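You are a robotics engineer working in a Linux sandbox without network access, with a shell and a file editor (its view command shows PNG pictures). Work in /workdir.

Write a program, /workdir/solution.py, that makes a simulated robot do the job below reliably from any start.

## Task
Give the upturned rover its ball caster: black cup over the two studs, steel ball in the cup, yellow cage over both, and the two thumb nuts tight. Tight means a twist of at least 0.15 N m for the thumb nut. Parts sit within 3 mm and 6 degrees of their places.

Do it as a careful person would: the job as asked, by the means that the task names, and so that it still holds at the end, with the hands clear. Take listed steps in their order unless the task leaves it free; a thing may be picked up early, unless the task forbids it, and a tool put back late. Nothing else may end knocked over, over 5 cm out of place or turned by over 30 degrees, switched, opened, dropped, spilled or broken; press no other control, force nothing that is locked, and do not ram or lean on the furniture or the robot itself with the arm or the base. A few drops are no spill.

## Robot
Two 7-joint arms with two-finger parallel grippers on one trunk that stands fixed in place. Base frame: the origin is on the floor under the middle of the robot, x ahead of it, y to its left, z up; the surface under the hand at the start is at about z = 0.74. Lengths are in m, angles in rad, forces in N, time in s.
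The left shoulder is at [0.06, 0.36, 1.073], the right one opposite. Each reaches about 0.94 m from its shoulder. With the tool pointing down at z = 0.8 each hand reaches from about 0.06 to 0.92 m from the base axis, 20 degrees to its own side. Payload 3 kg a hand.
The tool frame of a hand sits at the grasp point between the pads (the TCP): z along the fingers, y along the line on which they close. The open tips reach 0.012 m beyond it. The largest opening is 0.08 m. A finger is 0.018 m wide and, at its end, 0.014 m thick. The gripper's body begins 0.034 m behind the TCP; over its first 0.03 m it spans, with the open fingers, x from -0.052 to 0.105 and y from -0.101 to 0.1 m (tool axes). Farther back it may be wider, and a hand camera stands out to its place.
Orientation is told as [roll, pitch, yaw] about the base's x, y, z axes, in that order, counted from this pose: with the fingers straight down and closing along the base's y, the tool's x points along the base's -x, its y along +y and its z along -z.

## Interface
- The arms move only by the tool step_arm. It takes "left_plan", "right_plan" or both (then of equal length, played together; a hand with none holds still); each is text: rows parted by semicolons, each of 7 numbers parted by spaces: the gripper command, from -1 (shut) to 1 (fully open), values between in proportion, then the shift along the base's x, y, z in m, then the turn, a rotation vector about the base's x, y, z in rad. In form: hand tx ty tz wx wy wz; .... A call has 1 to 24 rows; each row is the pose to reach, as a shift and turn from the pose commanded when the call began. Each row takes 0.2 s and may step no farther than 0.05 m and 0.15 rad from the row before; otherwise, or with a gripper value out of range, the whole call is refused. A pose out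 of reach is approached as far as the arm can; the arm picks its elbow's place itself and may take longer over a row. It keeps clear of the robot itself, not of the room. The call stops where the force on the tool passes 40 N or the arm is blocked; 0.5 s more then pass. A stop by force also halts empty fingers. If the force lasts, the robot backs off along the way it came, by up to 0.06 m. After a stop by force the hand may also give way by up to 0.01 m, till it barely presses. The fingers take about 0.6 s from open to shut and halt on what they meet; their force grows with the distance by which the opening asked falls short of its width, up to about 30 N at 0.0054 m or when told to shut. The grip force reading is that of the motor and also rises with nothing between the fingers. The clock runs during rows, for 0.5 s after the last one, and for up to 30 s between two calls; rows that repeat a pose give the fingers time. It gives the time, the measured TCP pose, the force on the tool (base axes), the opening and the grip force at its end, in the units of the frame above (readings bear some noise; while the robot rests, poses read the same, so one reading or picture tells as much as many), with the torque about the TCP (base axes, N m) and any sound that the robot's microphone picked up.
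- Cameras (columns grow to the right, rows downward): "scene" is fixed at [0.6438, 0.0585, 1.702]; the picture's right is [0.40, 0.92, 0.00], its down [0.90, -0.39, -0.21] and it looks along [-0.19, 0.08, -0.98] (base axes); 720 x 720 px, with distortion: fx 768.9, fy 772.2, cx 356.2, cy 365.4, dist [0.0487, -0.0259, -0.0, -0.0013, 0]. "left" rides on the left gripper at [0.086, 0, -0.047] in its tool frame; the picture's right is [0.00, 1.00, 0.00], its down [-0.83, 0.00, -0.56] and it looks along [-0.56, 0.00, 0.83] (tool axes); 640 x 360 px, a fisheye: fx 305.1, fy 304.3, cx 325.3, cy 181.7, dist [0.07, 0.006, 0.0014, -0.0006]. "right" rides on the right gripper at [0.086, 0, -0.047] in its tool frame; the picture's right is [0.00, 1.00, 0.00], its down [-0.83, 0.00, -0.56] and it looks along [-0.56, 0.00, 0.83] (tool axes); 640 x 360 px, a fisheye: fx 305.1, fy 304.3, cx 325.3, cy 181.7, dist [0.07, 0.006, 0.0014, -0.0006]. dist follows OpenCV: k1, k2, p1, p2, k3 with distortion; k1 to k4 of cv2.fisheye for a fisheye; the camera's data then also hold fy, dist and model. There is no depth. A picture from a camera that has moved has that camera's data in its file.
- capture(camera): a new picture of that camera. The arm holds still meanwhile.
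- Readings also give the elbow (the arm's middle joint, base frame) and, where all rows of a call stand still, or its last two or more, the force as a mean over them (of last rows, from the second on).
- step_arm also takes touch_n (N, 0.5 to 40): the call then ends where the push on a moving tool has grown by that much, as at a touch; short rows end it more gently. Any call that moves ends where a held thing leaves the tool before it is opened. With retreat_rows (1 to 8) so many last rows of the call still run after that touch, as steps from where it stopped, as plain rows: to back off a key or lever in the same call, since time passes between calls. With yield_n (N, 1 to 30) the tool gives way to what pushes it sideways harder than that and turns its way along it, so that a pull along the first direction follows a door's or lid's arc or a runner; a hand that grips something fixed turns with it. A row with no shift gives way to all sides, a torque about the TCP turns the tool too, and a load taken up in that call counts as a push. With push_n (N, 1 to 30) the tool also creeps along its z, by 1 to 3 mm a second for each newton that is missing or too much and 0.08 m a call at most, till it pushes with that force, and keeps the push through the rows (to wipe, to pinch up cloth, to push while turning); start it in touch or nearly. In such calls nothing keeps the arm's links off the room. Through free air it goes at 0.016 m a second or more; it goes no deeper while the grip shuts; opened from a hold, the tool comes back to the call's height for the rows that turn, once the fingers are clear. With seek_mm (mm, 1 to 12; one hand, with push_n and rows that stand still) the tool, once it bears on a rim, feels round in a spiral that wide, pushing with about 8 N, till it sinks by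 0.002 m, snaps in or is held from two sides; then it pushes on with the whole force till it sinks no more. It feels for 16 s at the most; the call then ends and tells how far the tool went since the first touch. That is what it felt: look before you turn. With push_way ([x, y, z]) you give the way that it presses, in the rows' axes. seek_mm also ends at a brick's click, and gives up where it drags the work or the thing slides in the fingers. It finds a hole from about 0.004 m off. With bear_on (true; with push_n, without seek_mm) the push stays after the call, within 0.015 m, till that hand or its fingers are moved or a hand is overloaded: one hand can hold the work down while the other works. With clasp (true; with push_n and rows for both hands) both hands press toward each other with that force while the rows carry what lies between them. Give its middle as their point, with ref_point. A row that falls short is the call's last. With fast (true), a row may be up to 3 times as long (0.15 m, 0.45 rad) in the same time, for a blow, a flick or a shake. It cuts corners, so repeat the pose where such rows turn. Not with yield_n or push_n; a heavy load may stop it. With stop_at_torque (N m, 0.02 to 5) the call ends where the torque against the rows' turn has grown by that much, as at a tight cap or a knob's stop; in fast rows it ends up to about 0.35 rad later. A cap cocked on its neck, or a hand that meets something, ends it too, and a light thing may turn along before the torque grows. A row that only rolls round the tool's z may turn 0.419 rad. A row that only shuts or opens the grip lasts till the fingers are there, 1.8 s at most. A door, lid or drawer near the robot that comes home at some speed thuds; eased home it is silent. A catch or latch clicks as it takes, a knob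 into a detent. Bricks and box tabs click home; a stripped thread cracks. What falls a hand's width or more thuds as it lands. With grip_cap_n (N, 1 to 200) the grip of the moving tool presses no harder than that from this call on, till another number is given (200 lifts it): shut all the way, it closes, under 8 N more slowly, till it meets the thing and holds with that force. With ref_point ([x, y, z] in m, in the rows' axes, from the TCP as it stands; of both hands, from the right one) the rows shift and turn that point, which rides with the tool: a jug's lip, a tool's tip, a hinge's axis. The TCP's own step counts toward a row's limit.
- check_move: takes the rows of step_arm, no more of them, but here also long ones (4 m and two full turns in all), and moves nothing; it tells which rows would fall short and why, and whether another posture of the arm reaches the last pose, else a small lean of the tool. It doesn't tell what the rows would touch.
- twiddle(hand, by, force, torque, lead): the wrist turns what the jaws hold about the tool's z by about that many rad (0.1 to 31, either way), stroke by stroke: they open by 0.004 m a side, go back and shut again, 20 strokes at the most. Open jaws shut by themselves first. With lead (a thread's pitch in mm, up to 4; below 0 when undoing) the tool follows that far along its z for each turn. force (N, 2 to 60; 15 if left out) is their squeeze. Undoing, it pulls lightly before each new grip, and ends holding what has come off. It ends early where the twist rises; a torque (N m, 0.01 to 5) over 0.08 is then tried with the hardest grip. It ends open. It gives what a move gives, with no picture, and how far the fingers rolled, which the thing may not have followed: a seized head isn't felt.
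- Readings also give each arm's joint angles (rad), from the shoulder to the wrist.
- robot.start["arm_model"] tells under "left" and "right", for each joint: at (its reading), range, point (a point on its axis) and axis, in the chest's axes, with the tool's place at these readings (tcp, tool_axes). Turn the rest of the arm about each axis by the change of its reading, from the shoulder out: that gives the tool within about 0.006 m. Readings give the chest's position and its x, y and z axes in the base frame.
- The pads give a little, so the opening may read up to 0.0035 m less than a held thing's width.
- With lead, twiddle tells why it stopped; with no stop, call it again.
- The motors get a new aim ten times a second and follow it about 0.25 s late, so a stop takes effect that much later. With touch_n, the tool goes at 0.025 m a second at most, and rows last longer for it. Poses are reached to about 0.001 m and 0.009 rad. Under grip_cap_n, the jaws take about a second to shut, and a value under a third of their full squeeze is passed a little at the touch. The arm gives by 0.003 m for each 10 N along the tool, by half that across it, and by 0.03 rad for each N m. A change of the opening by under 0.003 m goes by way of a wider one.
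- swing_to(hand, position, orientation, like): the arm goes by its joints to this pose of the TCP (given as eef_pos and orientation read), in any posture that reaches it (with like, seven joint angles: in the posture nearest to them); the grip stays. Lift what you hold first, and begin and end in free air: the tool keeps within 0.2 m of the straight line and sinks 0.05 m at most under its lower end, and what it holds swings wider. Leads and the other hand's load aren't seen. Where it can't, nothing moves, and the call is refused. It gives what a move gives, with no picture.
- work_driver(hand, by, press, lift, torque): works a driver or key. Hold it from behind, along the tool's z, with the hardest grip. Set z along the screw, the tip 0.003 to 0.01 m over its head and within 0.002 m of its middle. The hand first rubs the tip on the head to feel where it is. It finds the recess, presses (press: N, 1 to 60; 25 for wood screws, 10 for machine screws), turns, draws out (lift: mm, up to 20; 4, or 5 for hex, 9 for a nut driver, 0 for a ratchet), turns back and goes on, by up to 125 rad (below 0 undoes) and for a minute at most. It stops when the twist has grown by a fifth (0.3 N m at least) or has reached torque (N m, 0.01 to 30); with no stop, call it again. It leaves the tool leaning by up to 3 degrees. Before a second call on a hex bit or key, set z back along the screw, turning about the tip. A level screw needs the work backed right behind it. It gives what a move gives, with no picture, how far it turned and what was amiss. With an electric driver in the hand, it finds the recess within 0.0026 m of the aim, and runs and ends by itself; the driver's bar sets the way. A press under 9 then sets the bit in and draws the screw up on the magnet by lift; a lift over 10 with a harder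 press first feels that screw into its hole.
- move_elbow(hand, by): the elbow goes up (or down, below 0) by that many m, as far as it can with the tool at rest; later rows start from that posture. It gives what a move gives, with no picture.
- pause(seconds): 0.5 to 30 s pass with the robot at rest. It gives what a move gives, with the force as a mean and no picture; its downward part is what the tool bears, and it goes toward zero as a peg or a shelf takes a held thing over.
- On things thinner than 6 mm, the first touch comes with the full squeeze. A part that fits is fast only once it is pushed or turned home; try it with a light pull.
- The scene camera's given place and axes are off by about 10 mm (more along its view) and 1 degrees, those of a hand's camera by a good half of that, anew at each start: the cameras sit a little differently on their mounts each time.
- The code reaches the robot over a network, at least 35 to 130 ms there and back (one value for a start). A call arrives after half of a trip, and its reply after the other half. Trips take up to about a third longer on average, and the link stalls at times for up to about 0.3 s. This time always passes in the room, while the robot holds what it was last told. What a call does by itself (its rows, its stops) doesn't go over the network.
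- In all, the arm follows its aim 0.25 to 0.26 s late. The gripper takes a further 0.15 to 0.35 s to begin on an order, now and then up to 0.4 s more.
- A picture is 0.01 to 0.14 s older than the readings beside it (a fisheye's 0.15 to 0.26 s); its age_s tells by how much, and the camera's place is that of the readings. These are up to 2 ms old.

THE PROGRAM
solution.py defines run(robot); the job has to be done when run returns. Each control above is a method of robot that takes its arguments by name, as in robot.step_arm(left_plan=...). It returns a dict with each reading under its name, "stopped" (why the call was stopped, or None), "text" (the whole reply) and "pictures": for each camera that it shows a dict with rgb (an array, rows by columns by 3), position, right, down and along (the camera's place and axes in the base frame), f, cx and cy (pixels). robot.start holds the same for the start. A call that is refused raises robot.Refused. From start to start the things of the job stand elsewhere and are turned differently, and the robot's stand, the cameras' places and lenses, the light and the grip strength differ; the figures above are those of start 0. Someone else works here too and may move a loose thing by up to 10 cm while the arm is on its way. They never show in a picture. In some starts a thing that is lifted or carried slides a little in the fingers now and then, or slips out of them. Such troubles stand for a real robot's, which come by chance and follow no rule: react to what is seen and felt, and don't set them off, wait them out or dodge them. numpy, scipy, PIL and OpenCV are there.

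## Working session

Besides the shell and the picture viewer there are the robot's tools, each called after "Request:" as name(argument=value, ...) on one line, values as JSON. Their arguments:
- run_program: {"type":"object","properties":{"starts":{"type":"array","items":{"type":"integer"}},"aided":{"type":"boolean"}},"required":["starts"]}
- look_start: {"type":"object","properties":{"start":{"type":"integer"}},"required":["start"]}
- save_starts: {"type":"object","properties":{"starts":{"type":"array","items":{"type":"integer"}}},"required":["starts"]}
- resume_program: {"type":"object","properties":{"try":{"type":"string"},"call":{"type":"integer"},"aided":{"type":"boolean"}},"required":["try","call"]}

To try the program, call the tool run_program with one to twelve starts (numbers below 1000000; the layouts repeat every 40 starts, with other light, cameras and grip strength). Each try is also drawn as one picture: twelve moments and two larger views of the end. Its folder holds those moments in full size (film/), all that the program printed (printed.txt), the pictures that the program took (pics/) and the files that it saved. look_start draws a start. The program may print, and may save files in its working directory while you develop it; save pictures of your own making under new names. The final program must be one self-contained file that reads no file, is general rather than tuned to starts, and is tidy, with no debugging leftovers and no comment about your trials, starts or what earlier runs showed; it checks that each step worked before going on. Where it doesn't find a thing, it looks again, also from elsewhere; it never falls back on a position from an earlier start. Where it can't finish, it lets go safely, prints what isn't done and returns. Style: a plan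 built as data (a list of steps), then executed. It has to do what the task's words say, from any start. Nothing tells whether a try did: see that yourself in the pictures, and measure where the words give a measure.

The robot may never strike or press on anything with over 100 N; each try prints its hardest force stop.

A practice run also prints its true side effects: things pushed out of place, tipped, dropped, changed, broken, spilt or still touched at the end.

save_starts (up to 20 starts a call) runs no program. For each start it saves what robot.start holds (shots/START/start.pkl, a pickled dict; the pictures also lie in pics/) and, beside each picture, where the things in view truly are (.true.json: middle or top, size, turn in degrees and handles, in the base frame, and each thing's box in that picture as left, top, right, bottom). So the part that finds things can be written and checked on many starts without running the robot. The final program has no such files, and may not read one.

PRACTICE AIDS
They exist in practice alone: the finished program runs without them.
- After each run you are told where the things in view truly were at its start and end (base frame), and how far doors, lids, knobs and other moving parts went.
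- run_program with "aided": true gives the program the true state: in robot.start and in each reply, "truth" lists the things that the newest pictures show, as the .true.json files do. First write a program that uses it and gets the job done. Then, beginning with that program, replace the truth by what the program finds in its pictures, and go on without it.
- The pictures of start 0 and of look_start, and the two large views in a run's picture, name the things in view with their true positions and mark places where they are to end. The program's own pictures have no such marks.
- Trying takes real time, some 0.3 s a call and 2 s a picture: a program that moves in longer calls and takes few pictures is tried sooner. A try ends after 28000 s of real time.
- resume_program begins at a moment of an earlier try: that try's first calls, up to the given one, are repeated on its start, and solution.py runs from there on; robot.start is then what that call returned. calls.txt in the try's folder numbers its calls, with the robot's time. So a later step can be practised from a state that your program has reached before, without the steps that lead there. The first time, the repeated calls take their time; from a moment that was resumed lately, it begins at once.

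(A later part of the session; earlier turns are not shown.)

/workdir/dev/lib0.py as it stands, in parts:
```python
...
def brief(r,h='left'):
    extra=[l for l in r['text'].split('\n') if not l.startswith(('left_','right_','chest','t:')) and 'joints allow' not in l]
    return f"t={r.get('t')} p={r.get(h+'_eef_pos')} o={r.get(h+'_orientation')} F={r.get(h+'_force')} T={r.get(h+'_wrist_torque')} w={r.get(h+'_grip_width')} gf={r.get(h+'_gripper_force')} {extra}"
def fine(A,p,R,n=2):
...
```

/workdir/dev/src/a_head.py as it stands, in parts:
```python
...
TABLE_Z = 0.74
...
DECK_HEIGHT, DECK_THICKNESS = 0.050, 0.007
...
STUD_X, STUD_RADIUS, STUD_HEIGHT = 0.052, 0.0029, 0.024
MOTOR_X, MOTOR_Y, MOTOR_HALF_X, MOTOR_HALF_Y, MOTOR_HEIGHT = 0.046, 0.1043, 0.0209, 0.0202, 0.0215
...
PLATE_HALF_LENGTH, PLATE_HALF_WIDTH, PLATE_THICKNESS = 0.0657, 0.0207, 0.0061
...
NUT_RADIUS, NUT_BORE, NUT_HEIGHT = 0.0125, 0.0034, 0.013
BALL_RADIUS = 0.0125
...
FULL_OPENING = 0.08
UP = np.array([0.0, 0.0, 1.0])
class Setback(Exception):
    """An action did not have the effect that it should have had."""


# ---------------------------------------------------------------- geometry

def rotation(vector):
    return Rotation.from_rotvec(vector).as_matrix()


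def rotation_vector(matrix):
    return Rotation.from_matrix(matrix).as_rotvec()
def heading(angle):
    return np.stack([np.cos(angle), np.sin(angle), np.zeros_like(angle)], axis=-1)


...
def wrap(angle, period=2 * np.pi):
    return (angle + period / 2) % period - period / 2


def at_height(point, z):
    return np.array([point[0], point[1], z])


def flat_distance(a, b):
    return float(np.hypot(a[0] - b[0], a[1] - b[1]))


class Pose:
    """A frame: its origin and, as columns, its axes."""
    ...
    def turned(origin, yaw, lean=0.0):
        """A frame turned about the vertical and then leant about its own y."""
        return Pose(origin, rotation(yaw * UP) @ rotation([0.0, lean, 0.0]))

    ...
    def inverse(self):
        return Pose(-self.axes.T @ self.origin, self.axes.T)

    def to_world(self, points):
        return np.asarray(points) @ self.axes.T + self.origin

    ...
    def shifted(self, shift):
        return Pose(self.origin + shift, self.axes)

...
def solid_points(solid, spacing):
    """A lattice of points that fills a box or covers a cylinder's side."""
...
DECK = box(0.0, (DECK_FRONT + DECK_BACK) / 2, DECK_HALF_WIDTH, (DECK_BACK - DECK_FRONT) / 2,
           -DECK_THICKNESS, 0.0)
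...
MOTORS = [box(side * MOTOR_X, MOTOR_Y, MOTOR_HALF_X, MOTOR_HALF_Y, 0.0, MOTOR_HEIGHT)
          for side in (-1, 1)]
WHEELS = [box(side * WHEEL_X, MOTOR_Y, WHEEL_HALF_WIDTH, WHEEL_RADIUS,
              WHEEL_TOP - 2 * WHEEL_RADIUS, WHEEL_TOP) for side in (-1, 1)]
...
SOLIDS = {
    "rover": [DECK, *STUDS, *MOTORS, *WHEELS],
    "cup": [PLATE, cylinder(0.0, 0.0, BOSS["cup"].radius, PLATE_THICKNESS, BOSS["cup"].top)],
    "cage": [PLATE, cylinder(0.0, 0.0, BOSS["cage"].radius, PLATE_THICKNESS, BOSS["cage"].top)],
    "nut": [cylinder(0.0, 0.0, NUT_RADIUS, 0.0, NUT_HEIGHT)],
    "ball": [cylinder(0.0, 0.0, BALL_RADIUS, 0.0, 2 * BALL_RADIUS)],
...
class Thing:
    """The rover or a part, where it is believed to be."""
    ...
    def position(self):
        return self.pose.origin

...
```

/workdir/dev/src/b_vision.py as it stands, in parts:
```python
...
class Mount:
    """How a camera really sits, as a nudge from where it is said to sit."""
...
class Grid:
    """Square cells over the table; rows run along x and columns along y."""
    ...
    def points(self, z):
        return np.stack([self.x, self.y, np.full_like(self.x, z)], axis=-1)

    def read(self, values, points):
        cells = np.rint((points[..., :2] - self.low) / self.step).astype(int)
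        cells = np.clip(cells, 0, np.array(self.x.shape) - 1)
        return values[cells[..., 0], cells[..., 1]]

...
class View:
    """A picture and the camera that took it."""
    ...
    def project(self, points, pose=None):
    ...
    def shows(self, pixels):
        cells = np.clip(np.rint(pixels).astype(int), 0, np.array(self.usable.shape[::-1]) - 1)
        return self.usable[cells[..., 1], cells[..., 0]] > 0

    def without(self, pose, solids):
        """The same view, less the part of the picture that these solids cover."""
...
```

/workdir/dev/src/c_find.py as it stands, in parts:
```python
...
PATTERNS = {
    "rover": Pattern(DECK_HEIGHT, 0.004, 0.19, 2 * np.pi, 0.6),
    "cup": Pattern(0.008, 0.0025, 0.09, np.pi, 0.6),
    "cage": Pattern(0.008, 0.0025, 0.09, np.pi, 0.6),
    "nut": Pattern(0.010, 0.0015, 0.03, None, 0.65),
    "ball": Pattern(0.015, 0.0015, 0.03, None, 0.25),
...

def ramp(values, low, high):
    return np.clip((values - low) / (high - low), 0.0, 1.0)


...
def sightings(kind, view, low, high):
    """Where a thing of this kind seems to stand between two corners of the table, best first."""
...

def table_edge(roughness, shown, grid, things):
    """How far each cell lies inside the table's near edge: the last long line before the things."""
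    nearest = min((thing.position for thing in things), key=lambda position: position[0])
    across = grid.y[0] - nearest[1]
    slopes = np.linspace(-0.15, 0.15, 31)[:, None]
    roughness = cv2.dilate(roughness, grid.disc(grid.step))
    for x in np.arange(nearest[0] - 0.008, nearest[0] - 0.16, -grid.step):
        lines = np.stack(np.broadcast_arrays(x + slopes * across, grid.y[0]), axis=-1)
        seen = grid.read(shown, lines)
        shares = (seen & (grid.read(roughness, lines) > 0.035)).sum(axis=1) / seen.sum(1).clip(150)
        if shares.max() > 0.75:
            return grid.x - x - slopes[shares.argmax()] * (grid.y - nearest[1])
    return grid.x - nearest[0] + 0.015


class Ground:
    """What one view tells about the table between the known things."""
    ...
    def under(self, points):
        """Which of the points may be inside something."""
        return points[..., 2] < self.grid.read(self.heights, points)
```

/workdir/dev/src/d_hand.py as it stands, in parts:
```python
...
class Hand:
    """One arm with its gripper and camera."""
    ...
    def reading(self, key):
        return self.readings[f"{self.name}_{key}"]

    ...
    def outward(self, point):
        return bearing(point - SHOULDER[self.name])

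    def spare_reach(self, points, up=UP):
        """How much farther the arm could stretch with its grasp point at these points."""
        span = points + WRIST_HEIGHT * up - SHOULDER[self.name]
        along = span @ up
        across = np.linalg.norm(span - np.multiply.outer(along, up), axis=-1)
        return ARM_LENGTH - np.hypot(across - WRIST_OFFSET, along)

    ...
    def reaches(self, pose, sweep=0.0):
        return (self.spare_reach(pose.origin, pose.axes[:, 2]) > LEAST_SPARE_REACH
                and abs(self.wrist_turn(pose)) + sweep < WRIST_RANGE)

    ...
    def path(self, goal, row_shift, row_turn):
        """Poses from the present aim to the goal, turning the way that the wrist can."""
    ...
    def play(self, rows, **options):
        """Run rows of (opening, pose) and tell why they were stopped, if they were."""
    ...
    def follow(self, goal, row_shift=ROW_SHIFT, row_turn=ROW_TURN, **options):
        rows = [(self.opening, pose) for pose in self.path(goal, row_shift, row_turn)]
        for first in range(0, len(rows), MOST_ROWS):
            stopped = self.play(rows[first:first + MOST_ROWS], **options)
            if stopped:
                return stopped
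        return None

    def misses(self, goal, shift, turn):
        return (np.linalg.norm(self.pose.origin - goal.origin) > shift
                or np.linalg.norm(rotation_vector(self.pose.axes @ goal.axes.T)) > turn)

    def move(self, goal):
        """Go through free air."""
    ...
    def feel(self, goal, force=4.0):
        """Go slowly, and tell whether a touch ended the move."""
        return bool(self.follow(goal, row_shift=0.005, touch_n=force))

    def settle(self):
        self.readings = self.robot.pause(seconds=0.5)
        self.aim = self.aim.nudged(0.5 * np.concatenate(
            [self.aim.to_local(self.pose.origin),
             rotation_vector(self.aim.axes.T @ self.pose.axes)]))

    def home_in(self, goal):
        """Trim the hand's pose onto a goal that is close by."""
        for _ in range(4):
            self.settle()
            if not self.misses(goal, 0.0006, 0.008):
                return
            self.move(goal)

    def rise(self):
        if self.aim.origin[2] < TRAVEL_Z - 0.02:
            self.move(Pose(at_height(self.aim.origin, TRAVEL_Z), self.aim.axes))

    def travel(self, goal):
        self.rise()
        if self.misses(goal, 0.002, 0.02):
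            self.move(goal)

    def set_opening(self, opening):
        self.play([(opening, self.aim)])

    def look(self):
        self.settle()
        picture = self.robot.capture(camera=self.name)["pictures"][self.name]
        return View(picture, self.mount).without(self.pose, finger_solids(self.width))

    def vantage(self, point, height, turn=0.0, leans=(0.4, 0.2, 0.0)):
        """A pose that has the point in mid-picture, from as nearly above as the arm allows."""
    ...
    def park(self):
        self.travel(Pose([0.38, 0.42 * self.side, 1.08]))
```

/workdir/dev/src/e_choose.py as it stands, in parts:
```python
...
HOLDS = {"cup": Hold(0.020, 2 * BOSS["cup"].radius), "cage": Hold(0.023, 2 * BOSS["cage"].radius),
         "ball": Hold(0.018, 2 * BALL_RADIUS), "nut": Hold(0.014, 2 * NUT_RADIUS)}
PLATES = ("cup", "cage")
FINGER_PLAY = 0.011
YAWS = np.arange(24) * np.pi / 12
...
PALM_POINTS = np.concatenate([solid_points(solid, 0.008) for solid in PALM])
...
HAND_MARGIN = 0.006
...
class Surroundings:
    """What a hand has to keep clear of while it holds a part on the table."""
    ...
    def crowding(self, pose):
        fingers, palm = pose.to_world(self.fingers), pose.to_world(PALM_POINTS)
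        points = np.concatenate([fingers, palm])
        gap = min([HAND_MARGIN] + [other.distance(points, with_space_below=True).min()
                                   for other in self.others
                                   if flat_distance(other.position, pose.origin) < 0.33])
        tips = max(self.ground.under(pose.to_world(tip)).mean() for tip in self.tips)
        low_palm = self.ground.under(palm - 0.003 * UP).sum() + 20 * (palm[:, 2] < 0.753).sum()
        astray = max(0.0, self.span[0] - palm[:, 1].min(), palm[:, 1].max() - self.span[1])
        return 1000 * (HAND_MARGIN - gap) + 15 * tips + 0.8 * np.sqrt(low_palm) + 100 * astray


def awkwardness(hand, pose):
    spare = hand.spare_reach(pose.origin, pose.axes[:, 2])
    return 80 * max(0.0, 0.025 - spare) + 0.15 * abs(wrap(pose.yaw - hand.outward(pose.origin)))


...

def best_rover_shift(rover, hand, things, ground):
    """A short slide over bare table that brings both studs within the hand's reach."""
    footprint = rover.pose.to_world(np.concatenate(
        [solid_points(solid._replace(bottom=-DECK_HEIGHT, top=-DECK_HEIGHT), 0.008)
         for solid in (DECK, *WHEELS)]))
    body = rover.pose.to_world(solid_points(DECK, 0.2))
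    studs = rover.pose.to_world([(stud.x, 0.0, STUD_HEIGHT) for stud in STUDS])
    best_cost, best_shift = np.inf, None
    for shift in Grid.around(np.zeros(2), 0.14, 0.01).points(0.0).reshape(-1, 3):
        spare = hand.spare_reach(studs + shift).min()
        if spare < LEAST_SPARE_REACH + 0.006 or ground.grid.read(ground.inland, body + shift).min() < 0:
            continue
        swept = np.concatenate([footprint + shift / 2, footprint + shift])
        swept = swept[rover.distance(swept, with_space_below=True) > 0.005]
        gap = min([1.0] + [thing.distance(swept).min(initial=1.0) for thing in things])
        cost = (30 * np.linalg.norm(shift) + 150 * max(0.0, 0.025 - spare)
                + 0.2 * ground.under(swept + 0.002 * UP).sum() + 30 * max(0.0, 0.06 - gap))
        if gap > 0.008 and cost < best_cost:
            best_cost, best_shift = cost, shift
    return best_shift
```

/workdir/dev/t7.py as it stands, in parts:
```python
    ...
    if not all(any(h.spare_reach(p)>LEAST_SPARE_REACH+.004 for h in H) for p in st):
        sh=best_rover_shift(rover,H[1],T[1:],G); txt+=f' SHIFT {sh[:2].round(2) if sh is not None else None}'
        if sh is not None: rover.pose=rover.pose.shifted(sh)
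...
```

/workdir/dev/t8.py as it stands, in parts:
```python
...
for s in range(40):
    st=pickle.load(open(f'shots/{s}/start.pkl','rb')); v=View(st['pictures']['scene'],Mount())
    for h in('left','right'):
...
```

```bash
cd /workdir; python3 - <<'EOF'
p='dev/src/e_choose.py'; s=open(p).read()
s=s.replace('''        low_palm = self.ground.under(palm - 0.003 * UP).sum() + 20 * (palm[:, 2] < 0.753).sum()
        astray = max(0.0, self.span[0] - palm[:, 1].min(), palm[:, 1].max() - self.span[1])
        return 1000 * (HAND_MARGIN - gap) + 15 * tips + 0.8 * np.sqrt(low_palm) + 100 * astray
''','''        palm_in_clutter = self.ground.under(palm - 0.003 * UP).sum()
        too_low = max(0.0, TABLE_Z + 0.025 - palm[:, 2].min())
        astray = max(0.0, self.span[0] - palm[:, 1].min(), palm[:, 1].max() - self.span[1])
        return (1000 * (HAND_MARGIN - gap) + 15 * tips + 1.2 * np.sqrt(palm_in_clutter)
                + 150 * too_low + 100 * astray)
''')
a=s.index('def best_rover_shift')
s=s[:a]+'''def best_rover_shift(rover, hands, things, ground, away_from=None):
    """A short slide over bare table that leaves both studs within reach, and a part in the clear."""
    footprint = rover.pose.to_world(np.concatenate(
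        [solid_points(solid._replace(bottom=-DECK_HEIGHT, top=-DECK_HEIGHT), 0.008)
         for solid in (DECK, *WHEELS)]))
    corners = rover.pose.to_world(solid_points(DECK, 0.2))
    studs = rover.pose.to_world([(x, 0.0, STUD_HEIGHT) for x in (-STUD_X, 0.0, STUD_X)])
    least_inland = min(0.0, ground.grid.read(ground.inland, corners).min())
    best_cost, best_shift = np.inf, None
    for shift in Grid.around(np.zeros(2), 0.14, 0.01).points(0.0).reshape(-1, 3):
        spare = np.max([hand.spare_reach(studs + shift) for hand in hands], axis=0).min()
        inland = ground.grid.read(ground.inland, corners + shift).min()
        if spare < LEAST_SPARE_REACH + 0.008 or inland < least_inland:
            continue
        swept = np.concatenate([footprint + shift / 2, footprint + shift])
        swept = swept[rover.distance(swept, with_space_below=True) > 0.005]
        gap = min([1.0] + [thing.distance(swept).min(initial=1.0) for thing in things])
        cost = (30 * np.linalg.norm(shift) + 150 * max(0.0, 0.025 - spare)
                + 0.2 * ground.under(swept + 0.002 * UP).sum() + 30 * max(0.0, 0.06 - gap))
        if away_from:
            cost += 150 * max(0.0, 0.10 - away_from.distance(footprint + shift).min())
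        if gap > 0.008 and cost < best_cost:
            best_cost, best_shift = cost, shift
    return best_shift


'''
open(p,'w').write(s)
p='dev/src/c_find.py'; s=open(p).read()
s=s.replace('0.19, 2 * np.pi, 0.6)','0.19, 2 * np.pi, 0.5)').replace('0.09, np.pi, 0.6)','0.09, np.pi, 0.55)')
s=s.replace('''def table_edge(''','''def recognise(thing, view, radius, others, spread=UPRIGHT):
    """The pose of a thing within the radius of where it is believed to be, if it shows there."""
    period = PATTERNS[thing.kind].period
    found = sightings(thing.kind, view, thing.position - radius, thing.position + radius)
    found.sort(key=lambda seen: 2 * flat_distance(seen.pose.origin, thing.position) - seen.score)
    for sighting in unclaimed(found, thing.kind, others)[:3]:
        turn = wrap(sighting.pose.yaw - thing.pose.yaw, period) if period else 0.0
        guess = Thing(thing.kind, Pose.turned(sighting.pose.origin, thing.pose.yaw + turn))
        result = fit(guess, [view], spread, others)
        if result.support >= LEAST_SUPPORT[thing.kind]:
            return result.pose
    return None


def unclaimed(found, kind, things):
    """The sightings that are not of some thing which is known already."""
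    return [sighting for sighting in found
            if all(flat_distance(sighting.pose.origin, thing.position) > 0.018
                   for thing in things if thing.kind == kind)]


def table_edge(''')
s=s.replace('''def ramp(''','''LEAST_SUPPORT = {"rover": 0.4, "cup": 0.4, "cage": 0.4, "nut": 0.35, "ball": 0.25}


def ramp(''').replace('}\n\n\nLEAST_SUPPORT','}\nLEAST_SUPPORT')
open(p,'w').write(s)
EOF
sed -i 's/best_rover_shift(rover,H\[1\]/best_rover_shift(rover,H/' dev/t7.py
cat > dev/src/f_job.py <<'EOF'
# ---------------------------------------------------------------- keeping track of things

SEARCH_AREA = np.array([0.38, -0.45]), np.array([1.05, 0.55])
SEARCH_POINTS = [(0.62, 0.05), (0.62, 0.30), (0.62, -0.22), (0.82, 0.22), (0.80, -0.10)]
PARTS = {"cup": 1, "ball": 1, "cage": 1, "nut": 2}
CLOSE_LOOK, WIDE_LOOK = 0.25, 0.36
MOVED_AT_MOST, SURVEY_ERROR = 0.14, 0.045

# The turn, the height and the leans allowed for each of the pictures that calibrate a camera.
CALIBRATION_LOOKS = [(0.0, 0.27, (0.4, 0.2, 0.0)), (1.0, 0.20, (0.3, 0.0)),
                     (-0.1, 0.15, (0.0,)), (-1.1, 0.20, (0.3, 0.0))]

# Where each part belongs in the rover's frame; a nut, until it is turned, rests on its thread.
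Place = namedtuple("Place", "kind origin")
BALL_SEAT, NUT_START, NUT_SEAT = 0.0197, 0.0175, 2 * PLATE_THICKNESS
PLACES = {"cup": Place("cup", (0.0, 0.0, 0.0)),
          "ball": Place("ball", (0.0, 0.0, BALL_SEAT)),
          "cage": Place("cage", (0.0, 0.0, PLATE_THICKNESS)),
          "first nut": Place("nut", (-STUD_X, 0.0, NUT_START)),
          "second nut": Place("nut", (STUD_X, 0.0, NUT_START))}


def middle(thing):
    return thing.pose.to_world([0.0, DECK.y if thing.kind == "rover" else 0.0, 0.0])


class Bench:
    """The hands, and what they have seen of the rover and the parts."""

    def __init__(self, robot):
        self.robot = robot
        self.hands = [Hand(robot, "left"), Hand(robot, "right")]
        self.rover = None
        self.loose = []
        self.fitted = []
        self.span = None
        self.rover_shift = np.zeros(3)

    def place_pose(self, name):
        return self.rover.pose @ Pose(PLACES[name].origin)

    def things(self, but=None):
        fitted = [Thing(PLACES[name].kind, self.place_pose(name)) for name in self.fitted]
        return [thing for thing in (self.rover, *self.loose, *fitted) if thing and thing is not but]

    def nearest_hand(self, point):
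        return max(self.hands, key=lambda hand: hand.spare_reach(point))

    def hands_for(self, name):
        point = self.place_pose(name).origin + HOLDS[PLACES[name].kind].height * UP
        return [hand for hand in self.hands if hand.spare_reach(point) > LEAST_SPARE_REACH + 0.002]

    def make_way_for(self, hand):
        for other in self.hands:
            if other is not hand:
                other.park()

    def take_up(self, hand):
        """Make this hand the working one."""
        self.make_way_for(hand)
        if not hand.mount.calibrated:
            self.calibrate(hand)

    def calibrate(self, hand):
        """Learn how the hand's camera sits from several views of the rover or of a plate."""
        target = max([self.rover] + [part for part in self.loose if part.kind in PLATES],
                     key=lambda thing: hand.spare_reach(middle(thing))
                     + (0.12 if thing is self.rover else 0.0))
        others, height = self.things(but=target), target.position[2]
        views, apparent = [], []
        for turn, distance, leans in CALIBRATION_LOOKS:
            hand.travel(hand.vantage(middle(target), distance, turn, leans))
            view = hand.look()
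            pose = recognise(target, view, MOVED_AT_MOST, others, FREE)
            if pose:
                if flat_distance(pose.origin, target.position) > 0.03:
                    views, apparent = [], []
                target.pose = Pose.turned(at_height(pose.origin, height), pose.yaw)
                views.append(view)
                apparent.append(pose)
        if len(views) < 3:
            self.survey()
            raise Setback(f"the {hand.name} camera has too few views of the {target.kind}")
        result = fit(target, views, LEVEL if target is self.rover else UPRIGHT, others,
                     apparent=apparent)
        if result.support < LEAST_SUPPORT[target.kind]:
            hand.mount.error = np.zeros(6)
            raise Setback(f"the {hand.name} camera's views of the {target.kind} disagree")
        target.pose, hand.mount.calibrated = result.pose, True

    def overviews(self):
        """The table from the scene camera, then from the hands at several places."""
        self.make_way_for(None)
        yield View(self.robot.capture(camera="scene")["pictures"]["scene"], Mount())
        for x, y in SEARCH_POINTS:
            point = np.array([x, y, TABLE_Z])
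            hand = self.nearest_hand(point)
            self.make_way_for(hand)
            hand.travel(hand.vantage(point, WIDE_LOOK))
            yield hand.look()

    def survey(self):
        """Find roughly where the rover and the loose parts are."""
        for view in self.overviews():
            found = sightings("rover", view, *SEARCH_AREA)
            if found and found[0].score > 0.8:
                break
        else:
            raise Setback("the rover is nowhere to be seen")
        self.rover = Thing("rover", found[0].pose)
        fitted = [PLACES[name].kind for name in self.fitted]
        self.loose = []
        for kind, count in PARTS.items():
            found = unclaimed(sightings(kind, view, *SEARCH_AREA), kind, self.things())
            self.loose += [Thing(kind, seen.pose) for seen in found[:count - fitted.count(kind)]]
        if not self.fitted:
            across = [thing.position[1] for thing in self.things()]
            self.span = min(across) - 0.2, max(across) + 0.125

    def examine(self, thing, hand):
        """Measure a thing from close by; the view, or None if the thing is not there."""
        self.take_up(hand)
        for _ in range(3):
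            hand.travel(hand.vantage(middle(thing), CLOSE_LOOK))
            view = hand.look()
            spread = LEVEL if thing.kind == "rover" else UPRIGHT
            pose = recognise(thing, view, MOVED_AT_MOST, self.things(but=thing), spread)
            if pose is None:
                return None
            moved, thing.pose = flat_distance(pose.origin, thing.position), pose
            if moved < SURVEY_ERROR:
                return view
        return None

    def locate_rover(self, hand=None):
        for _ in range(2):
            if self.examine(self.rover, hand or self.nearest_hand(middle(self.rover))):
                return
            self.survey()
        raise Setback("the rover does not show from close by")

    def locate_part(self, kind, near, placers):
        """A loose part of this kind, measured from close by, and the view of it."""
        def examined(part):
            able = [hand for hand in placers if hand.spare_reach(part.position) > -0.02]
            return self.examine(part, self.nearest_hand(part.position) if len(able) != 1 else able[0])

        for part in sorted((part for part in self.loose if part.kind == kind),
                           key=lambda part: flat_distance(part.position, near)):
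            view = examined(part)
            if view:
                return part, view
            self.loose = [other for other in self.loose if other is not part]
        for overview in self.overviews():
            for sighting in unclaimed(sightings(kind, overview, *SEARCH_AREA), kind, self.things())[:2]:
                part = Thing(kind, sighting.pose)
                view = examined(part)
                if view:
                    self.loose.append(part)
                    return part, view
        raise Setback(f"no {kind} is to be seen")

    def rover_is_in_place(self, view, spread=LEVEL):
        """Trim the rover's pose by a view of it, if the view agrees with that pose."""
        result = fit(self.rover, [view], spread, self.things(but=self.rover))
        agrees = (result.support >= LEAST_SUPPORT["rover"]
                  and flat_distance(result.pose.origin, self.rover.position) < 0.008)
        if agrees:
            self.rover.pose = result.pose
        return agrees

    def ground(self, view, centre, measured=None):
        """Map the table in a view; parts that are not where they should show are forgotten."""
        for part in [part for part in self.loose if part is not measured]:
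            around = part.position + 0.04 * heading(YAWS[::3])
            if flat_distance(part.position, centre) < 0.3 and view.shows(view.project(around)).all():
                part.pose = recognise(part, view, SURVEY_ERROR, self.things(but=part))
                if part.pose is None:
                    self.loose.remove(part)
        return Ground(view, centre, self.things())

    def wide_ground(self, hand, centre):
        hand.travel(hand.vantage(at_height(centre, TABLE_Z), WIDE_LOOK))
        return self.ground(hand.look(), centre)


# ---------------------------------------------------------------- picking and setting down

RELEASE_PLAY = 0.008
WIDTH_TOLERANCE = 0.004
LAST_LOOK = 0.035


def holds(hand, width):
    return abs(hand.width - width) < WIDTH_TOLERANCE


def release(hand):
    """Open just enough to let go, and rise clear."""
    hand.set_opening(min(FULL_OPENING, hand.width + RELEASE_PLAY))
    hand.held = None
    hand.rise()


def pick(bench, part, grasp, first_view):
    hand, pose = grasp.hand, grasp.pose
    bench.take_up(hand)
    hand.rise()
    hand.opening = HOLDS[part.kind].width + FINGER_PLAY
    hand.move(Pose(at_height(pose.origin, max(TRAVEL_Z, pose.origin[2] + 0.06)), pose.axes))
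    if hand.feel(pose.shifted(LAST_LOOK * UP)):
        raise Blocked(f"the hand touched something on its way down to the {part.kind}", pose)

    others = bench.things(but=part)
    result = fit(part, [first_view, hand.look()], UPRIGHT, others, reaches=(12, 8, 5, 3, 2, 2))
    if (result.support < LEAST_SUPPORT[part.kind]
            or np.linalg.norm(result.pose.origin - part.position) > 0.008):
        raise Setback(f"the {part.kind} is not where it was")
    pose = result.pose @ part.pose.inverse() @ pose
    part.pose = result.pose if part.kind in PLATES else Pose.turned(result.pose.origin, pose.yaw)

    hand.move(pose.shifted(LAST_LOOK * UP))
    if hand.feel(pose):
        if hand.pose.origin[2] > pose.origin[2] + 0.003:
            raise Blocked(f"the hand touched something beside the {part.kind}", pose)
        hand.move(hand.aim.shifted(0.002 * UP))
    hand.set_opening(SHUT)
    if not holds(hand, HOLDS[part.kind].width):
        raise Setback(f"the fingers shut to {1000 * hand.width:.0f} mm on the {part.kind}")
    bench.loose.remove(part)
    hand.held, hand.picked_at = part, hand.pose
    hand.grip = hand.pose.inverse() @ part.pose
    hand.grip = hand.grip.shifted([0.0, -hand.grip.origin[1], 0.0])
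    hand.rise()


def set_down(bench, hand, pose):
    """Lower the held part till the table bears it."""
    part = hand.held
    hand.travel(Pose(at_height(pose.origin, TRAVEL_Z), pose.axes))
    touched = hand.feel(pose.shifted(-0.008 * UP), force=3.0)
    if not holds(hand, HOLDS[part.kind].width):
        raise Setback(f"the {part.kind} slipped out")
    if not touched or hand.pose.origin[2] > pose.origin[2] + 0.012:
        raise Setback(f"the {part.kind} does not come to rest on the table")
    rest = hand.pose @ hand.grip
    part.pose = Pose.turned(rest.origin, rest.yaw)
    bench.loose.append(part)
    release(hand)


def fetch(bench, name):
    """Get the part for this place into a hand that can fit it, by way of the table if need be."""
    kind, failed, made_room = PLACES[name].kind, [], False
    for _ in range(7):
        placers = bench.hands_for(name)
        if not placers:
            raise Setback(f"neither hand reaches the place of the {name}")
        part, view = bench.locate_part(kind, bench.place_pose(name).origin, placers)
        if (flat_distance(part.position, middle(bench.rover)) < 0.25
                and not bench.rover_is_in_place(view)):
            bench.locate_rover()
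        surroundings = Surroundings(part, bench.things(), bench.ground(view, part.position, part),
                                    bench.span)
        grasp = best_grasp(part, bench.hands, placers, surroundings, failed)
        if grasp is None:
            raise Setback(f"the {kind} lies out of reach")
        palm = grasp.pose.to_world(PALM_POINTS)
        if not made_room and bench.rover.distance(palm, with_space_below=True).min() < 0.001:
            made_room = True
            slide_rover_clear(bench, part)
            continue
        if not grasp.direct:
            receiver = grasp.hand if grasp.hand in placers else placers[0]
            rest = plan_relay(bench, part, grasp, receiver)
        try:
            pick(bench, part, grasp, view)
        except Blocked as blocked:
            print(f"  {blocked}; choosing another grasp")
            failed.append(blocked.pose.axes)
            grasp.hand.rise()
            continue
        if grasp.direct:
            return grasp.hand
        set_down(bench, grasp.hand, rest)
        failed = []
    raise Setback(f"no hand gets a good hold of the {kind}")


def plan_relay(bench, part, grasp, receiver):
    """Look for a spot where the receiving hand can take the part up again."""
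    hand = grasp.hand
    bench.take_up(hand)
    toward = heading(receiver.outward(part.position))
    lack = max(0.0, 0.08 - receiver.spare_reach(part.position))
    centre = part.position - lack * toward
    surroundings = Surroundings(part, bench.things(), bench.wide_ground(hand, centre), bench.span)
    if part not in bench.loose:
        raise Setback(f"the {part.kind} is not where it was")
    rest = best_set_down(part, grasp, receiver, surroundings)
    if rest is None:
        raise Setback(f"there is no free spot to hand the {part.kind} on")
    return rest


# ---------------------------------------------------------------- sliding the rover

def slide_rover(bench, shift):
    """Take the rover by a motor and slide it over the table."""
    options = []
    for hand in bench.hands:
        for motor in MOTORS:
            for turn in (0.0, np.pi):
                hold = Pose.turned([motor.x, motor.y, MOTOR_HEIGHT - 0.003], turn)
                ends = [(bench.rover.pose @ hold).shifted(part * shift) for part in (0, 1)]
                if all(hand.reaches(end) for end in ends):
                    options.append((sum(awkwardness(hand, end) for end in ends), hand, hold))
    if not options:
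        raise Setback("neither hand reaches the rover's motors")
    _, hand, hold = min(options, key=lambda option: option[0])
    bench.locate_rover(hand)
    pose = bench.rover.pose @ hold
    hand.opening = 2 * MOTOR_HALF_Y + FINGER_PLAY
    hand.move(Pose(at_height(pose.origin, TRAVEL_Z), pose.axes))
    if hand.feel(pose):
        raise Setback("the hand touched something on its way down to the motor")
    hand.set_opening(SHUT)
    if not holds(hand, 2 * MOTOR_HALF_Y):
        raise Setback("the fingers missed the rover's motor")
    start = hand.pose.origin
    hand.feel(hand.aim.shifted(shift), force=15.0)
    travelled = at_height(hand.pose.origin - start, 0.0)
    bench.rover_shift += travelled
    bench.rover.pose = bench.rover.pose.shifted(travelled)
    release(hand)
    bench.locate_rover(hand)


def slide_rover_clear(bench, part=None):
    """Slide the rover to where both studs are within reach, and away from the part if given."""
    hand = bench.nearest_hand(middle(bench.rover))
    bench.take_up(hand)
    ground = bench.wide_ground(hand, middle(bench.rover))
    shift = best_rover_shift(bench.rover, bench.hands, bench.loose, ground, part)
    if shift is None:
        raise Setback("there is no room to slide the rover")
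    if np.linalg.norm(shift) > 0.005:
        slide_rover(bench, shift)


def draw_rover_near(bench):
    for _ in range(3):
        if all(bench.hands_for(name) for name in PLACES):
            return
        slide_rover_clear(bench)
    raise Setback("the rover's studs stay out of reach")


def put_rover_back(bench):
    for _ in range(3):
        if np.linalg.norm(bench.rover_shift) < 0.012:
            return
        slide_rover(bench, -0.9 * bench.rover_shift)
    raise Setback("the rover does not slide back")


# ---------------------------------------------------------------- fitting the parts

IN_HAND = {"cup": np.array([0.002, 0.002, 0.002, 0.03, 0.02, 0.02]),
           "cage": np.array([0.002, 0.002, 0.002, 0.03, 0.02, 0.02]),
           "nut": np.array([0.0005, 0.0002, 0.0005, HELD_STILL, 0.01, HELD_STILL]),
           "ball": np.array([0.0005, 0.0002, 0.0005, HELD_STILL, HELD_STILL, HELD_STILL])}
SEATED = 0.0018
STROKE = 0.8


def fitting_turn(bench, hand, name):
    """The turn of the held part on the rover that suits the wrist and gives the best view."""
    kind = PLACES[name].kind
    turns = YAWS[::12] if kind != "ball" else YAWS[::6]
    side = -np.sign(PLACES[name].origin[0])
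    best_view = bench.rover.pose.axes[:, 0] * side if kind == "nut" else bench.rover.pose.axes[:, 1]
    options = []
    for turn in turns:
        pose = bench.place_pose(name) @ Pose.turned(np.zeros(3), turn) @ hand.grip.inverse()
        if hand.reaches(pose, STROKE if kind == "nut" else 0.0):
            options.append((awkwardness(hand, pose) - pose.axes[:, 0] @ best_view, turn))
    if not options:
        raise Setback(f"the {hand.name} hand does not reach the place of the {name}")
    return min(options)[1]


def measure_grip(hand, view):
    """Find how the part sits in the fingers now."""
    kind = hand.held.kind
    if not holds(hand, HOLDS[kind].width):
        raise Setback(f"the {kind} slipped out")
    held = Thing(kind, hand.pose @ hand.grip)
    result = fit(held, [view], IN_HAND[kind], reaches=(12, 8, 5, 3, 2, 2))
    if result.support >= LEAST_SUPPORT[kind]:
        hand.grip = hand.pose.inverse() @ result.pose


def line_up(bench, hand, name):
    """Hover over the place, measure part and rover together, and give the hand's goal."""
    def goal():
        return bench.place_pose(name) @ Pose.turned(np.zeros(3), turn) @ hand.grip.inverse()

    for _ in range(4):
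        turn = fitting_turn(bench, hand, name)
        hover = Pose(at_height(goal().origin, TRAVEL_Z), goal().axes)
        hand.travel(hover)
        view = hand.look()
        measure_grip(hand, view)
        if not bench.rover_is_in_place(view.without(hand.pose @ hand.grip, SOLIDS[hand.held.kind])):
            if not bench.examine(bench.rover, hand):
                raise Setback("the rover is not where it was")
        elif not hand.misses(Pose(at_height(goal().origin, TRAVEL_Z), goal().axes), 0.006, 0.05):
            return goal()
    raise Setback(f"the {name} does not line up with the rover")


def seat(bench, hand, name):
    """Lower the held part onto its place, feeling for the studs if it stands on them."""
    kind, origin = PLACES[name]
    for _ in range(3):
        goal = line_up(bench, hand, name)
        clear = 0.005 + (0.0 if kind == "ball" else STUD_HEIGHT - origin[2])
        if not hand.feel(goal.shifted(clear * UP)):
            hand.home_in(goal.shifted(clear * UP))
            touched = hand.feel(goal.shifted(-0.004 * UP))
            if touched and kind != "ball" and hand.pose.origin[2] > goal.origin[2] + SEATED:
                hand.play([(SHUT, hand.aim)] * 2, push_n=8, seek_mm=3)
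                hand.aim = hand.pose
            if touched and abs(hand.pose.origin[2] - goal.origin[2]) < SEATED:
                return
        print(f"  the {name} stopped {1000 * (hand.pose.origin[2] - goal.origin[2]):.1f} mm "
              "from its seat; lining it up again")
        hand.rise()
    raise Setback(f"the {name} does not go down to its seat")


def check_fitted(bench, hand, name):
    """Look down on the rover and see that the part is in its place."""
    kind = PLACES[name].kind
    view = hand.look()
    others = bench.things()
    bench.fitted.append(name)
    if not bench.rover_is_in_place(view):
        bench.locate_rover(hand)
        view = hand.look()
    place = bench.place_pose(name)
    spread = FREE if kind in PLATES else LEVEL * [1, 1, 1, 1, 1, HELD_STILL]
    result = fit(Thing(kind, place), [view], spread, others, reaches=(5, 3, 2, 2))
    gap = np.linalg.norm(result.pose.origin - place.origin)
    if result.support < LEAST_SUPPORT[kind] or gap > 0.0025 or result.pose.slant > 0.06:
        bench.fitted.remove(name)
        raise Setback(f"the {name} does not show in its place")


def install(bench, name):
    draw_rover_near(bench)
    hand = fetch(bench, name)
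    if hand.held.kind == "ball":
        centre = hand.grip.to_world(BALL_RADIUS * UP)
        hand.grip = Pose(centre - BALL_RADIUS * UP)
    seat(bench, hand, name)
    release(hand)
    check_fitted(bench, hand, name)


# ---------------------------------------------------------------- tightening the nuts

NUT_OPENING = 0.032
NUT_GRASP = NUT_SEAT + 0.0145
MOST_STROKES = 34
WANTED_TWIST, LEAST_TWIST = 0.25, 0.19


def rolled(pose, angle):
    return pose @ Pose.turned(np.zeros(3), angle)


def twist(hand):
    return hand.reading("wrist_torque")[2]


def regrip(hand, pose):
    """Open, roll back to the pose and shut on the nut again."""
    back = hand.path(pose, ROW_SHIFT, ROW_ROLL)
    stopped = hand.play([(NUT_OPENING, hand.aim), *[(NUT_OPENING, way) for way in back],
                         (NUT_OPENING, pose), (SHUT, pose)])
    if stopped or not holds(hand, 2 * NUT_RADIUS):
        raise Setback(f"the fingers do not find the nut ({stopped or 'nothing in them'})")


def run_down(hand, centre):
    """Turn the nut stroke by stroke until it resists."""
    for _ in range(MOST_STROKES):
        regrip(hand, rolled(centre, STROKE))
        stopped = hand.follow(rolled(centre, -STROKE), row_turn=ROW_ROLL, stop_at_torque=0.15)
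        if stopped or twist(hand) > 0.12:
            return
    raise Setback("the nut turns without getting tight")


def snug_up(hand, centre):
    """Turn on in small steps and give the twist that the nut then holds against."""
    regrip(hand, rolled(centre, STROKE - 0.1))
    twists = []
    for angle in np.arange(STROKE - 0.18, -STROKE, -0.08):
        hand.play([(SHUT, rolled(centre, angle))])
        twists.append(twist(hand))
        held = float(np.median(twists[-3:])) if len(twists) >= 3 else 0.0
        if held >= WANTED_TWIST:
            break
    return held


def nut_gap(bench, hand, name, centre):
    """Feel with shut fingers how far the nut stands above the cage."""
    top = bench.rover.position[2] + NUT_SEAT + NUT_HEIGHT + 0.012
    hand.set_opening(NUT_OPENING)
    hand.move(centre)
    hand.move(Pose(at_height(centre.origin, top + 0.012), centre.axes))
    hand.set_opening(0.008)
    if not hand.feel(Pose(at_height(centre.origin, top - 0.004), centre.axes), force=3.0):
        raise Setback(f"the {name} is not on its stud")
    return hand.pose.origin[2] - top


def tighten(bench, name):
    draw_rover_near(bench)
    hand = min(bench.hands_for(name), key=lambda hand: hand.aim.origin[2])
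    bench.take_up(hand)
    hand.grip, hand.opening = Pose([0.0, 0.0, NUT_START - NUT_GRASP]), NUT_OPENING

    def centre():
        return rolled(bench.place_pose(name), fitting_turn(bench, hand, name)) @ hand.grip.inverse()

    for _ in range(2):
        hand.rise()
        hand.move(Pose(at_height(centre().origin, TRAVEL_Z), centre().axes))
        if bench.rover_is_in_place(hand.look()):
            break
        bench.locate_rover(hand)
    else:
        raise Setback("the rover is not where it was")
    pose = centre()
    if hand.feel(pose):
        raise Setback(f"the hand touched something on its way down to the {name}")
    hand.home_in(pose)
    pose = hand.aim
    for _ in range(3):
        run_down(hand, pose)
        held = snug_up(hand, pose)
        if held >= LEAST_TWIST:
            break
    gap = nut_gap(bench, hand, name, pose)
    hand.rise()
    print(f"  the {name} holds against {held:.2f} N m, {1000 * gap:.1f} mm above the cage")
    if held < LEAST_TWIST or gap > 0.002:
        raise Setback(f"the {name} is not tight")


# ---------------------------------------------------------------- the job

Step = namedtuple("Step", "what action arguments")
ATTEMPTS = 5


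def find_things(bench):
    bench.survey()
    bench.locate_rover()


def clear_hands(bench):
    bench.make_way_for(None)


def make_plan():
    return [
        Step("find the rover and the parts", find_things, ()),
        Step("put the cup over the studs", install, ("cup",)),
        Step("put the ball in the cup", install, ("ball",)),
        Step("put the cage over both", install, ("cage",)),
        Step("put the first nut on its stud", install, ("first nut",)),
        Step("tighten the first nut", tighten, ("first nut",)),
        Step("put the second nut on its stud", install, ("second nut",)),
        Step("tighten the second nut", tighten, ("second nut",)),
        Step("leave the rover where it stood", put_rover_back, ()),
        Step("take the hands away", clear_hands, ()),
    ]


def let_go(bench):
    """Empty both hands without dropping anything, and raise them."""
    for hand in bench.hands:
        hand.settle()
        hand.aim = hand.pose
        part = hand.held
        if part and holds(hand, HOLDS[part.kind].width):
            set_down(bench, hand, hand.picked_at)
        elif part:
            part.pose = Pose(at_height(hand.pose.origin, TABLE_Z))
            bench.loose.append(part)
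            hand.held = None
        if hand.opening == SHUT:
            release(hand)
        hand.rise()


def carry_out(bench, step):
    """Try a step till it has worked; tell whether it has."""
    print(step.what)
    for attempt in range(ATTEMPTS):
        try:
            if attempt:
                let_go(bench)
            step.action(bench, *step.arguments)
            return True
        except (Setback, bench.robot.Refused) as setback:
            print(f"  {setback}")
    return False


def run(robot):
    bench = Bench(robot)
    plan = make_plan()
    while plan and carry_out(bench, plan[0]):
        plan.pop(0)
    if plan:
        for step in (Step("let go", let_go, ()), *make_plan()[-2:]):
            if carry_out(bench, step) and step in plan:
                plan.remove(step)
        print("Not done: " + "; ".join(step.what for step in plan))
    else:
        print("The caster is fitted and both nuts are tight.")
EOF
python3 - <<'EOF'
p='/workdir/dev/src/a_head.py'; s=open(p).read()
s=s.replace('''should have had."""
''','''should have had."""


class Blocked(Setback):
    """A hand met something on its way to this pose."""

    def __init__(self, message, pose):
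        super().__init__(message)
        self.pose = pose
''')
open(p,'w').write(s)
EOF
cat > dev/debug.py <<'EOF'


# ======== dev wrapper
import sys as _sys, time as _time
np.set_printoptions(precision=4, suppress=True, linewidth=200)
_NAME={'rover':'upturned rover','cup':'caster cup','cage':'caster cage','nut':'thumb nut','ball':'steel ball'}
class _Spy:
    def __init__(s, robot):
        s._r=robot; s.start=robot.start; s.Refused=robot.Refused; s.n=0; s.t=0; s.truth=robot.start.get('truth') or []; s.log=open('calls_log.txt','w'); s.seen={}
    def __getattr__(s,k):
        f=getattr(s._r,k)
        def g(**kw):
            s.n+=1; r=f(**kw); s.t=r.get('t',s.t)
            if r.get('truth'): s.truth=r['truth']
            h='left' if 'left_plan' in kw else 'right' if 'right_plan' in kw else None
            extra=[l for l in r['text'].split('\n') if l and not l.startswith(('left_','right_','chest','t:')) and 'joints allow' not in l] if k!='capture' else ''
            o={a:b for a,b in kw.items() if not a.endswith('plan')}
            line=f"#{s.n} t={s.t} {k} {o} "
            if h: line+=f"{h} rows={kw[h+'_plan'].count(';')+1} p={r[h+'_eef_pos']} o={r[h+'_orientation']} F={r[h+'_force']} T={r[h+'_wrist_torque']} w={r[h+'_grip_width']} "
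            s.log.write(line+str(extra)+'\n'); s.log.flush()
            if extra and not (r.get('stopped') and 'touch' in str(r['stopped']) and len(extra)==1): print('    ',f'#{s.n} t={s.t}',str(extra)[:260])
            if k=='capture':
                for p in r['pictures'].values(): p['tag']=f"{int(s.t):03d}{kw['camera'][0]}"
            return r
        return g
_spy=None; _fits=[]
_fit=fit
def fit(thing,views,spread,others=(),**kw):
    before=views[0].mount.error.copy()
    r=_fit(thing,views,spread,others,**kw)
    who=_sys._getframe(1).f_code.co_name; who2=_sys._getframe(2).f_code.co_name
    T=[t for t in _spy.truth if t['name']==_NAME[thing.kind] and 'foot_top_z' in t]; e=''
    if T:
        def err(t):
            p=Pose.turned(t['centre'],np.radians(t.get('yaw',0)))
            o=at_height(p.to_world([0,-.056,0]),.79) if thing.kind=='rover' else at_height(p.origin,t['foot_top_z'][0])
            return (r.pose.origin-o)*1000
        e=' err '+str(np.round(min(map(err,T),key=np.linalg.norm),1))
    print(f"      fit {who2}/{who} {thing.kind} {[v.lens.get('tag') for v in views]} sup {r.support:.2f} at {r.pose.origin} yaw {r.pose.yaw:.3f} sl {r.pose.slant:.3f} moved {np.round(1000*(r.pose.origin-thing.position),1)}{e}"+(f" mount {views[0].mount.error}" if 'apparent' in kw else ''))
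    _fits.append(dict(who=who,who2=who2,kind=thing.kind,pose=(thing.pose.origin,thing.pose.axes),out=(r.pose.origin,r.pose.axes),sup=r.support,spread=spread,kw={k:v for k,v in kw.items() if k!='apparent'},
        others=[(o.kind,o.pose.origin,o.pose.axes) for o in others],truth=T,
        views=[(v.lens.get('tag'),np.array(v.lens['position']),v.mount.error.copy(),np.packbits(v.usable)) for v in views]))
    return r
_bg=best_grasp
def best_grasp(part,hands,placers,surroundings,*a,**kw):
    g=_bg(part,hands,placers,surroundings,*a,**kw)
    if g and len(hands)==2: print(f"    grasp #{_spy.n} {part.kind} {g.hand.name} cost {g.cost:.1f} crowd {surroundings.crowding(g.pose):.1f} yaw {g.pose.yaw:.2f} lean {-np.arcsin(g.pose.axes[2,0]):.2f} direct {g.direct}")
    return g
_sd=best_set_down
def best_set_down(*a):
    p=_sd(*a); print('    set down at',p and p.origin); return p
_rs=best_rover_shift
def best_rover_shift(*a):
    p=_rs(*a); print('    rover shift',p); return p
_co=carry_out
def carry_out(bench,step):
    print(f'== #{_spy.n} t={_spy.t}'); return _co(bench,step)
_run=run
def run(robot):
    global _spy
    import pickle,gzip
    _spy=_Spy(robot)
    try: _run(_spy)
    finally:
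        pickle.dump(_fits,gzip.open('fits.pkl.gz','wb')); print('end',_spy.n,_spy.t); print('.\n'*12)
EOF
cat > dev/build.sh <<'EOF'
#!/bin/bash
cd /workdir
cat dev/src/*.py > solution.py
[ "$1" = final ] || cat dev/debug.py >> solution.py
python3 -c "import ast;ast.parse(open('solution.py').read())" && wc -l solution.py
EOF
chmod +x dev/build.sh; dev/build.sh; python3 -c "import solution"
```

```text
1691 solution.py
```

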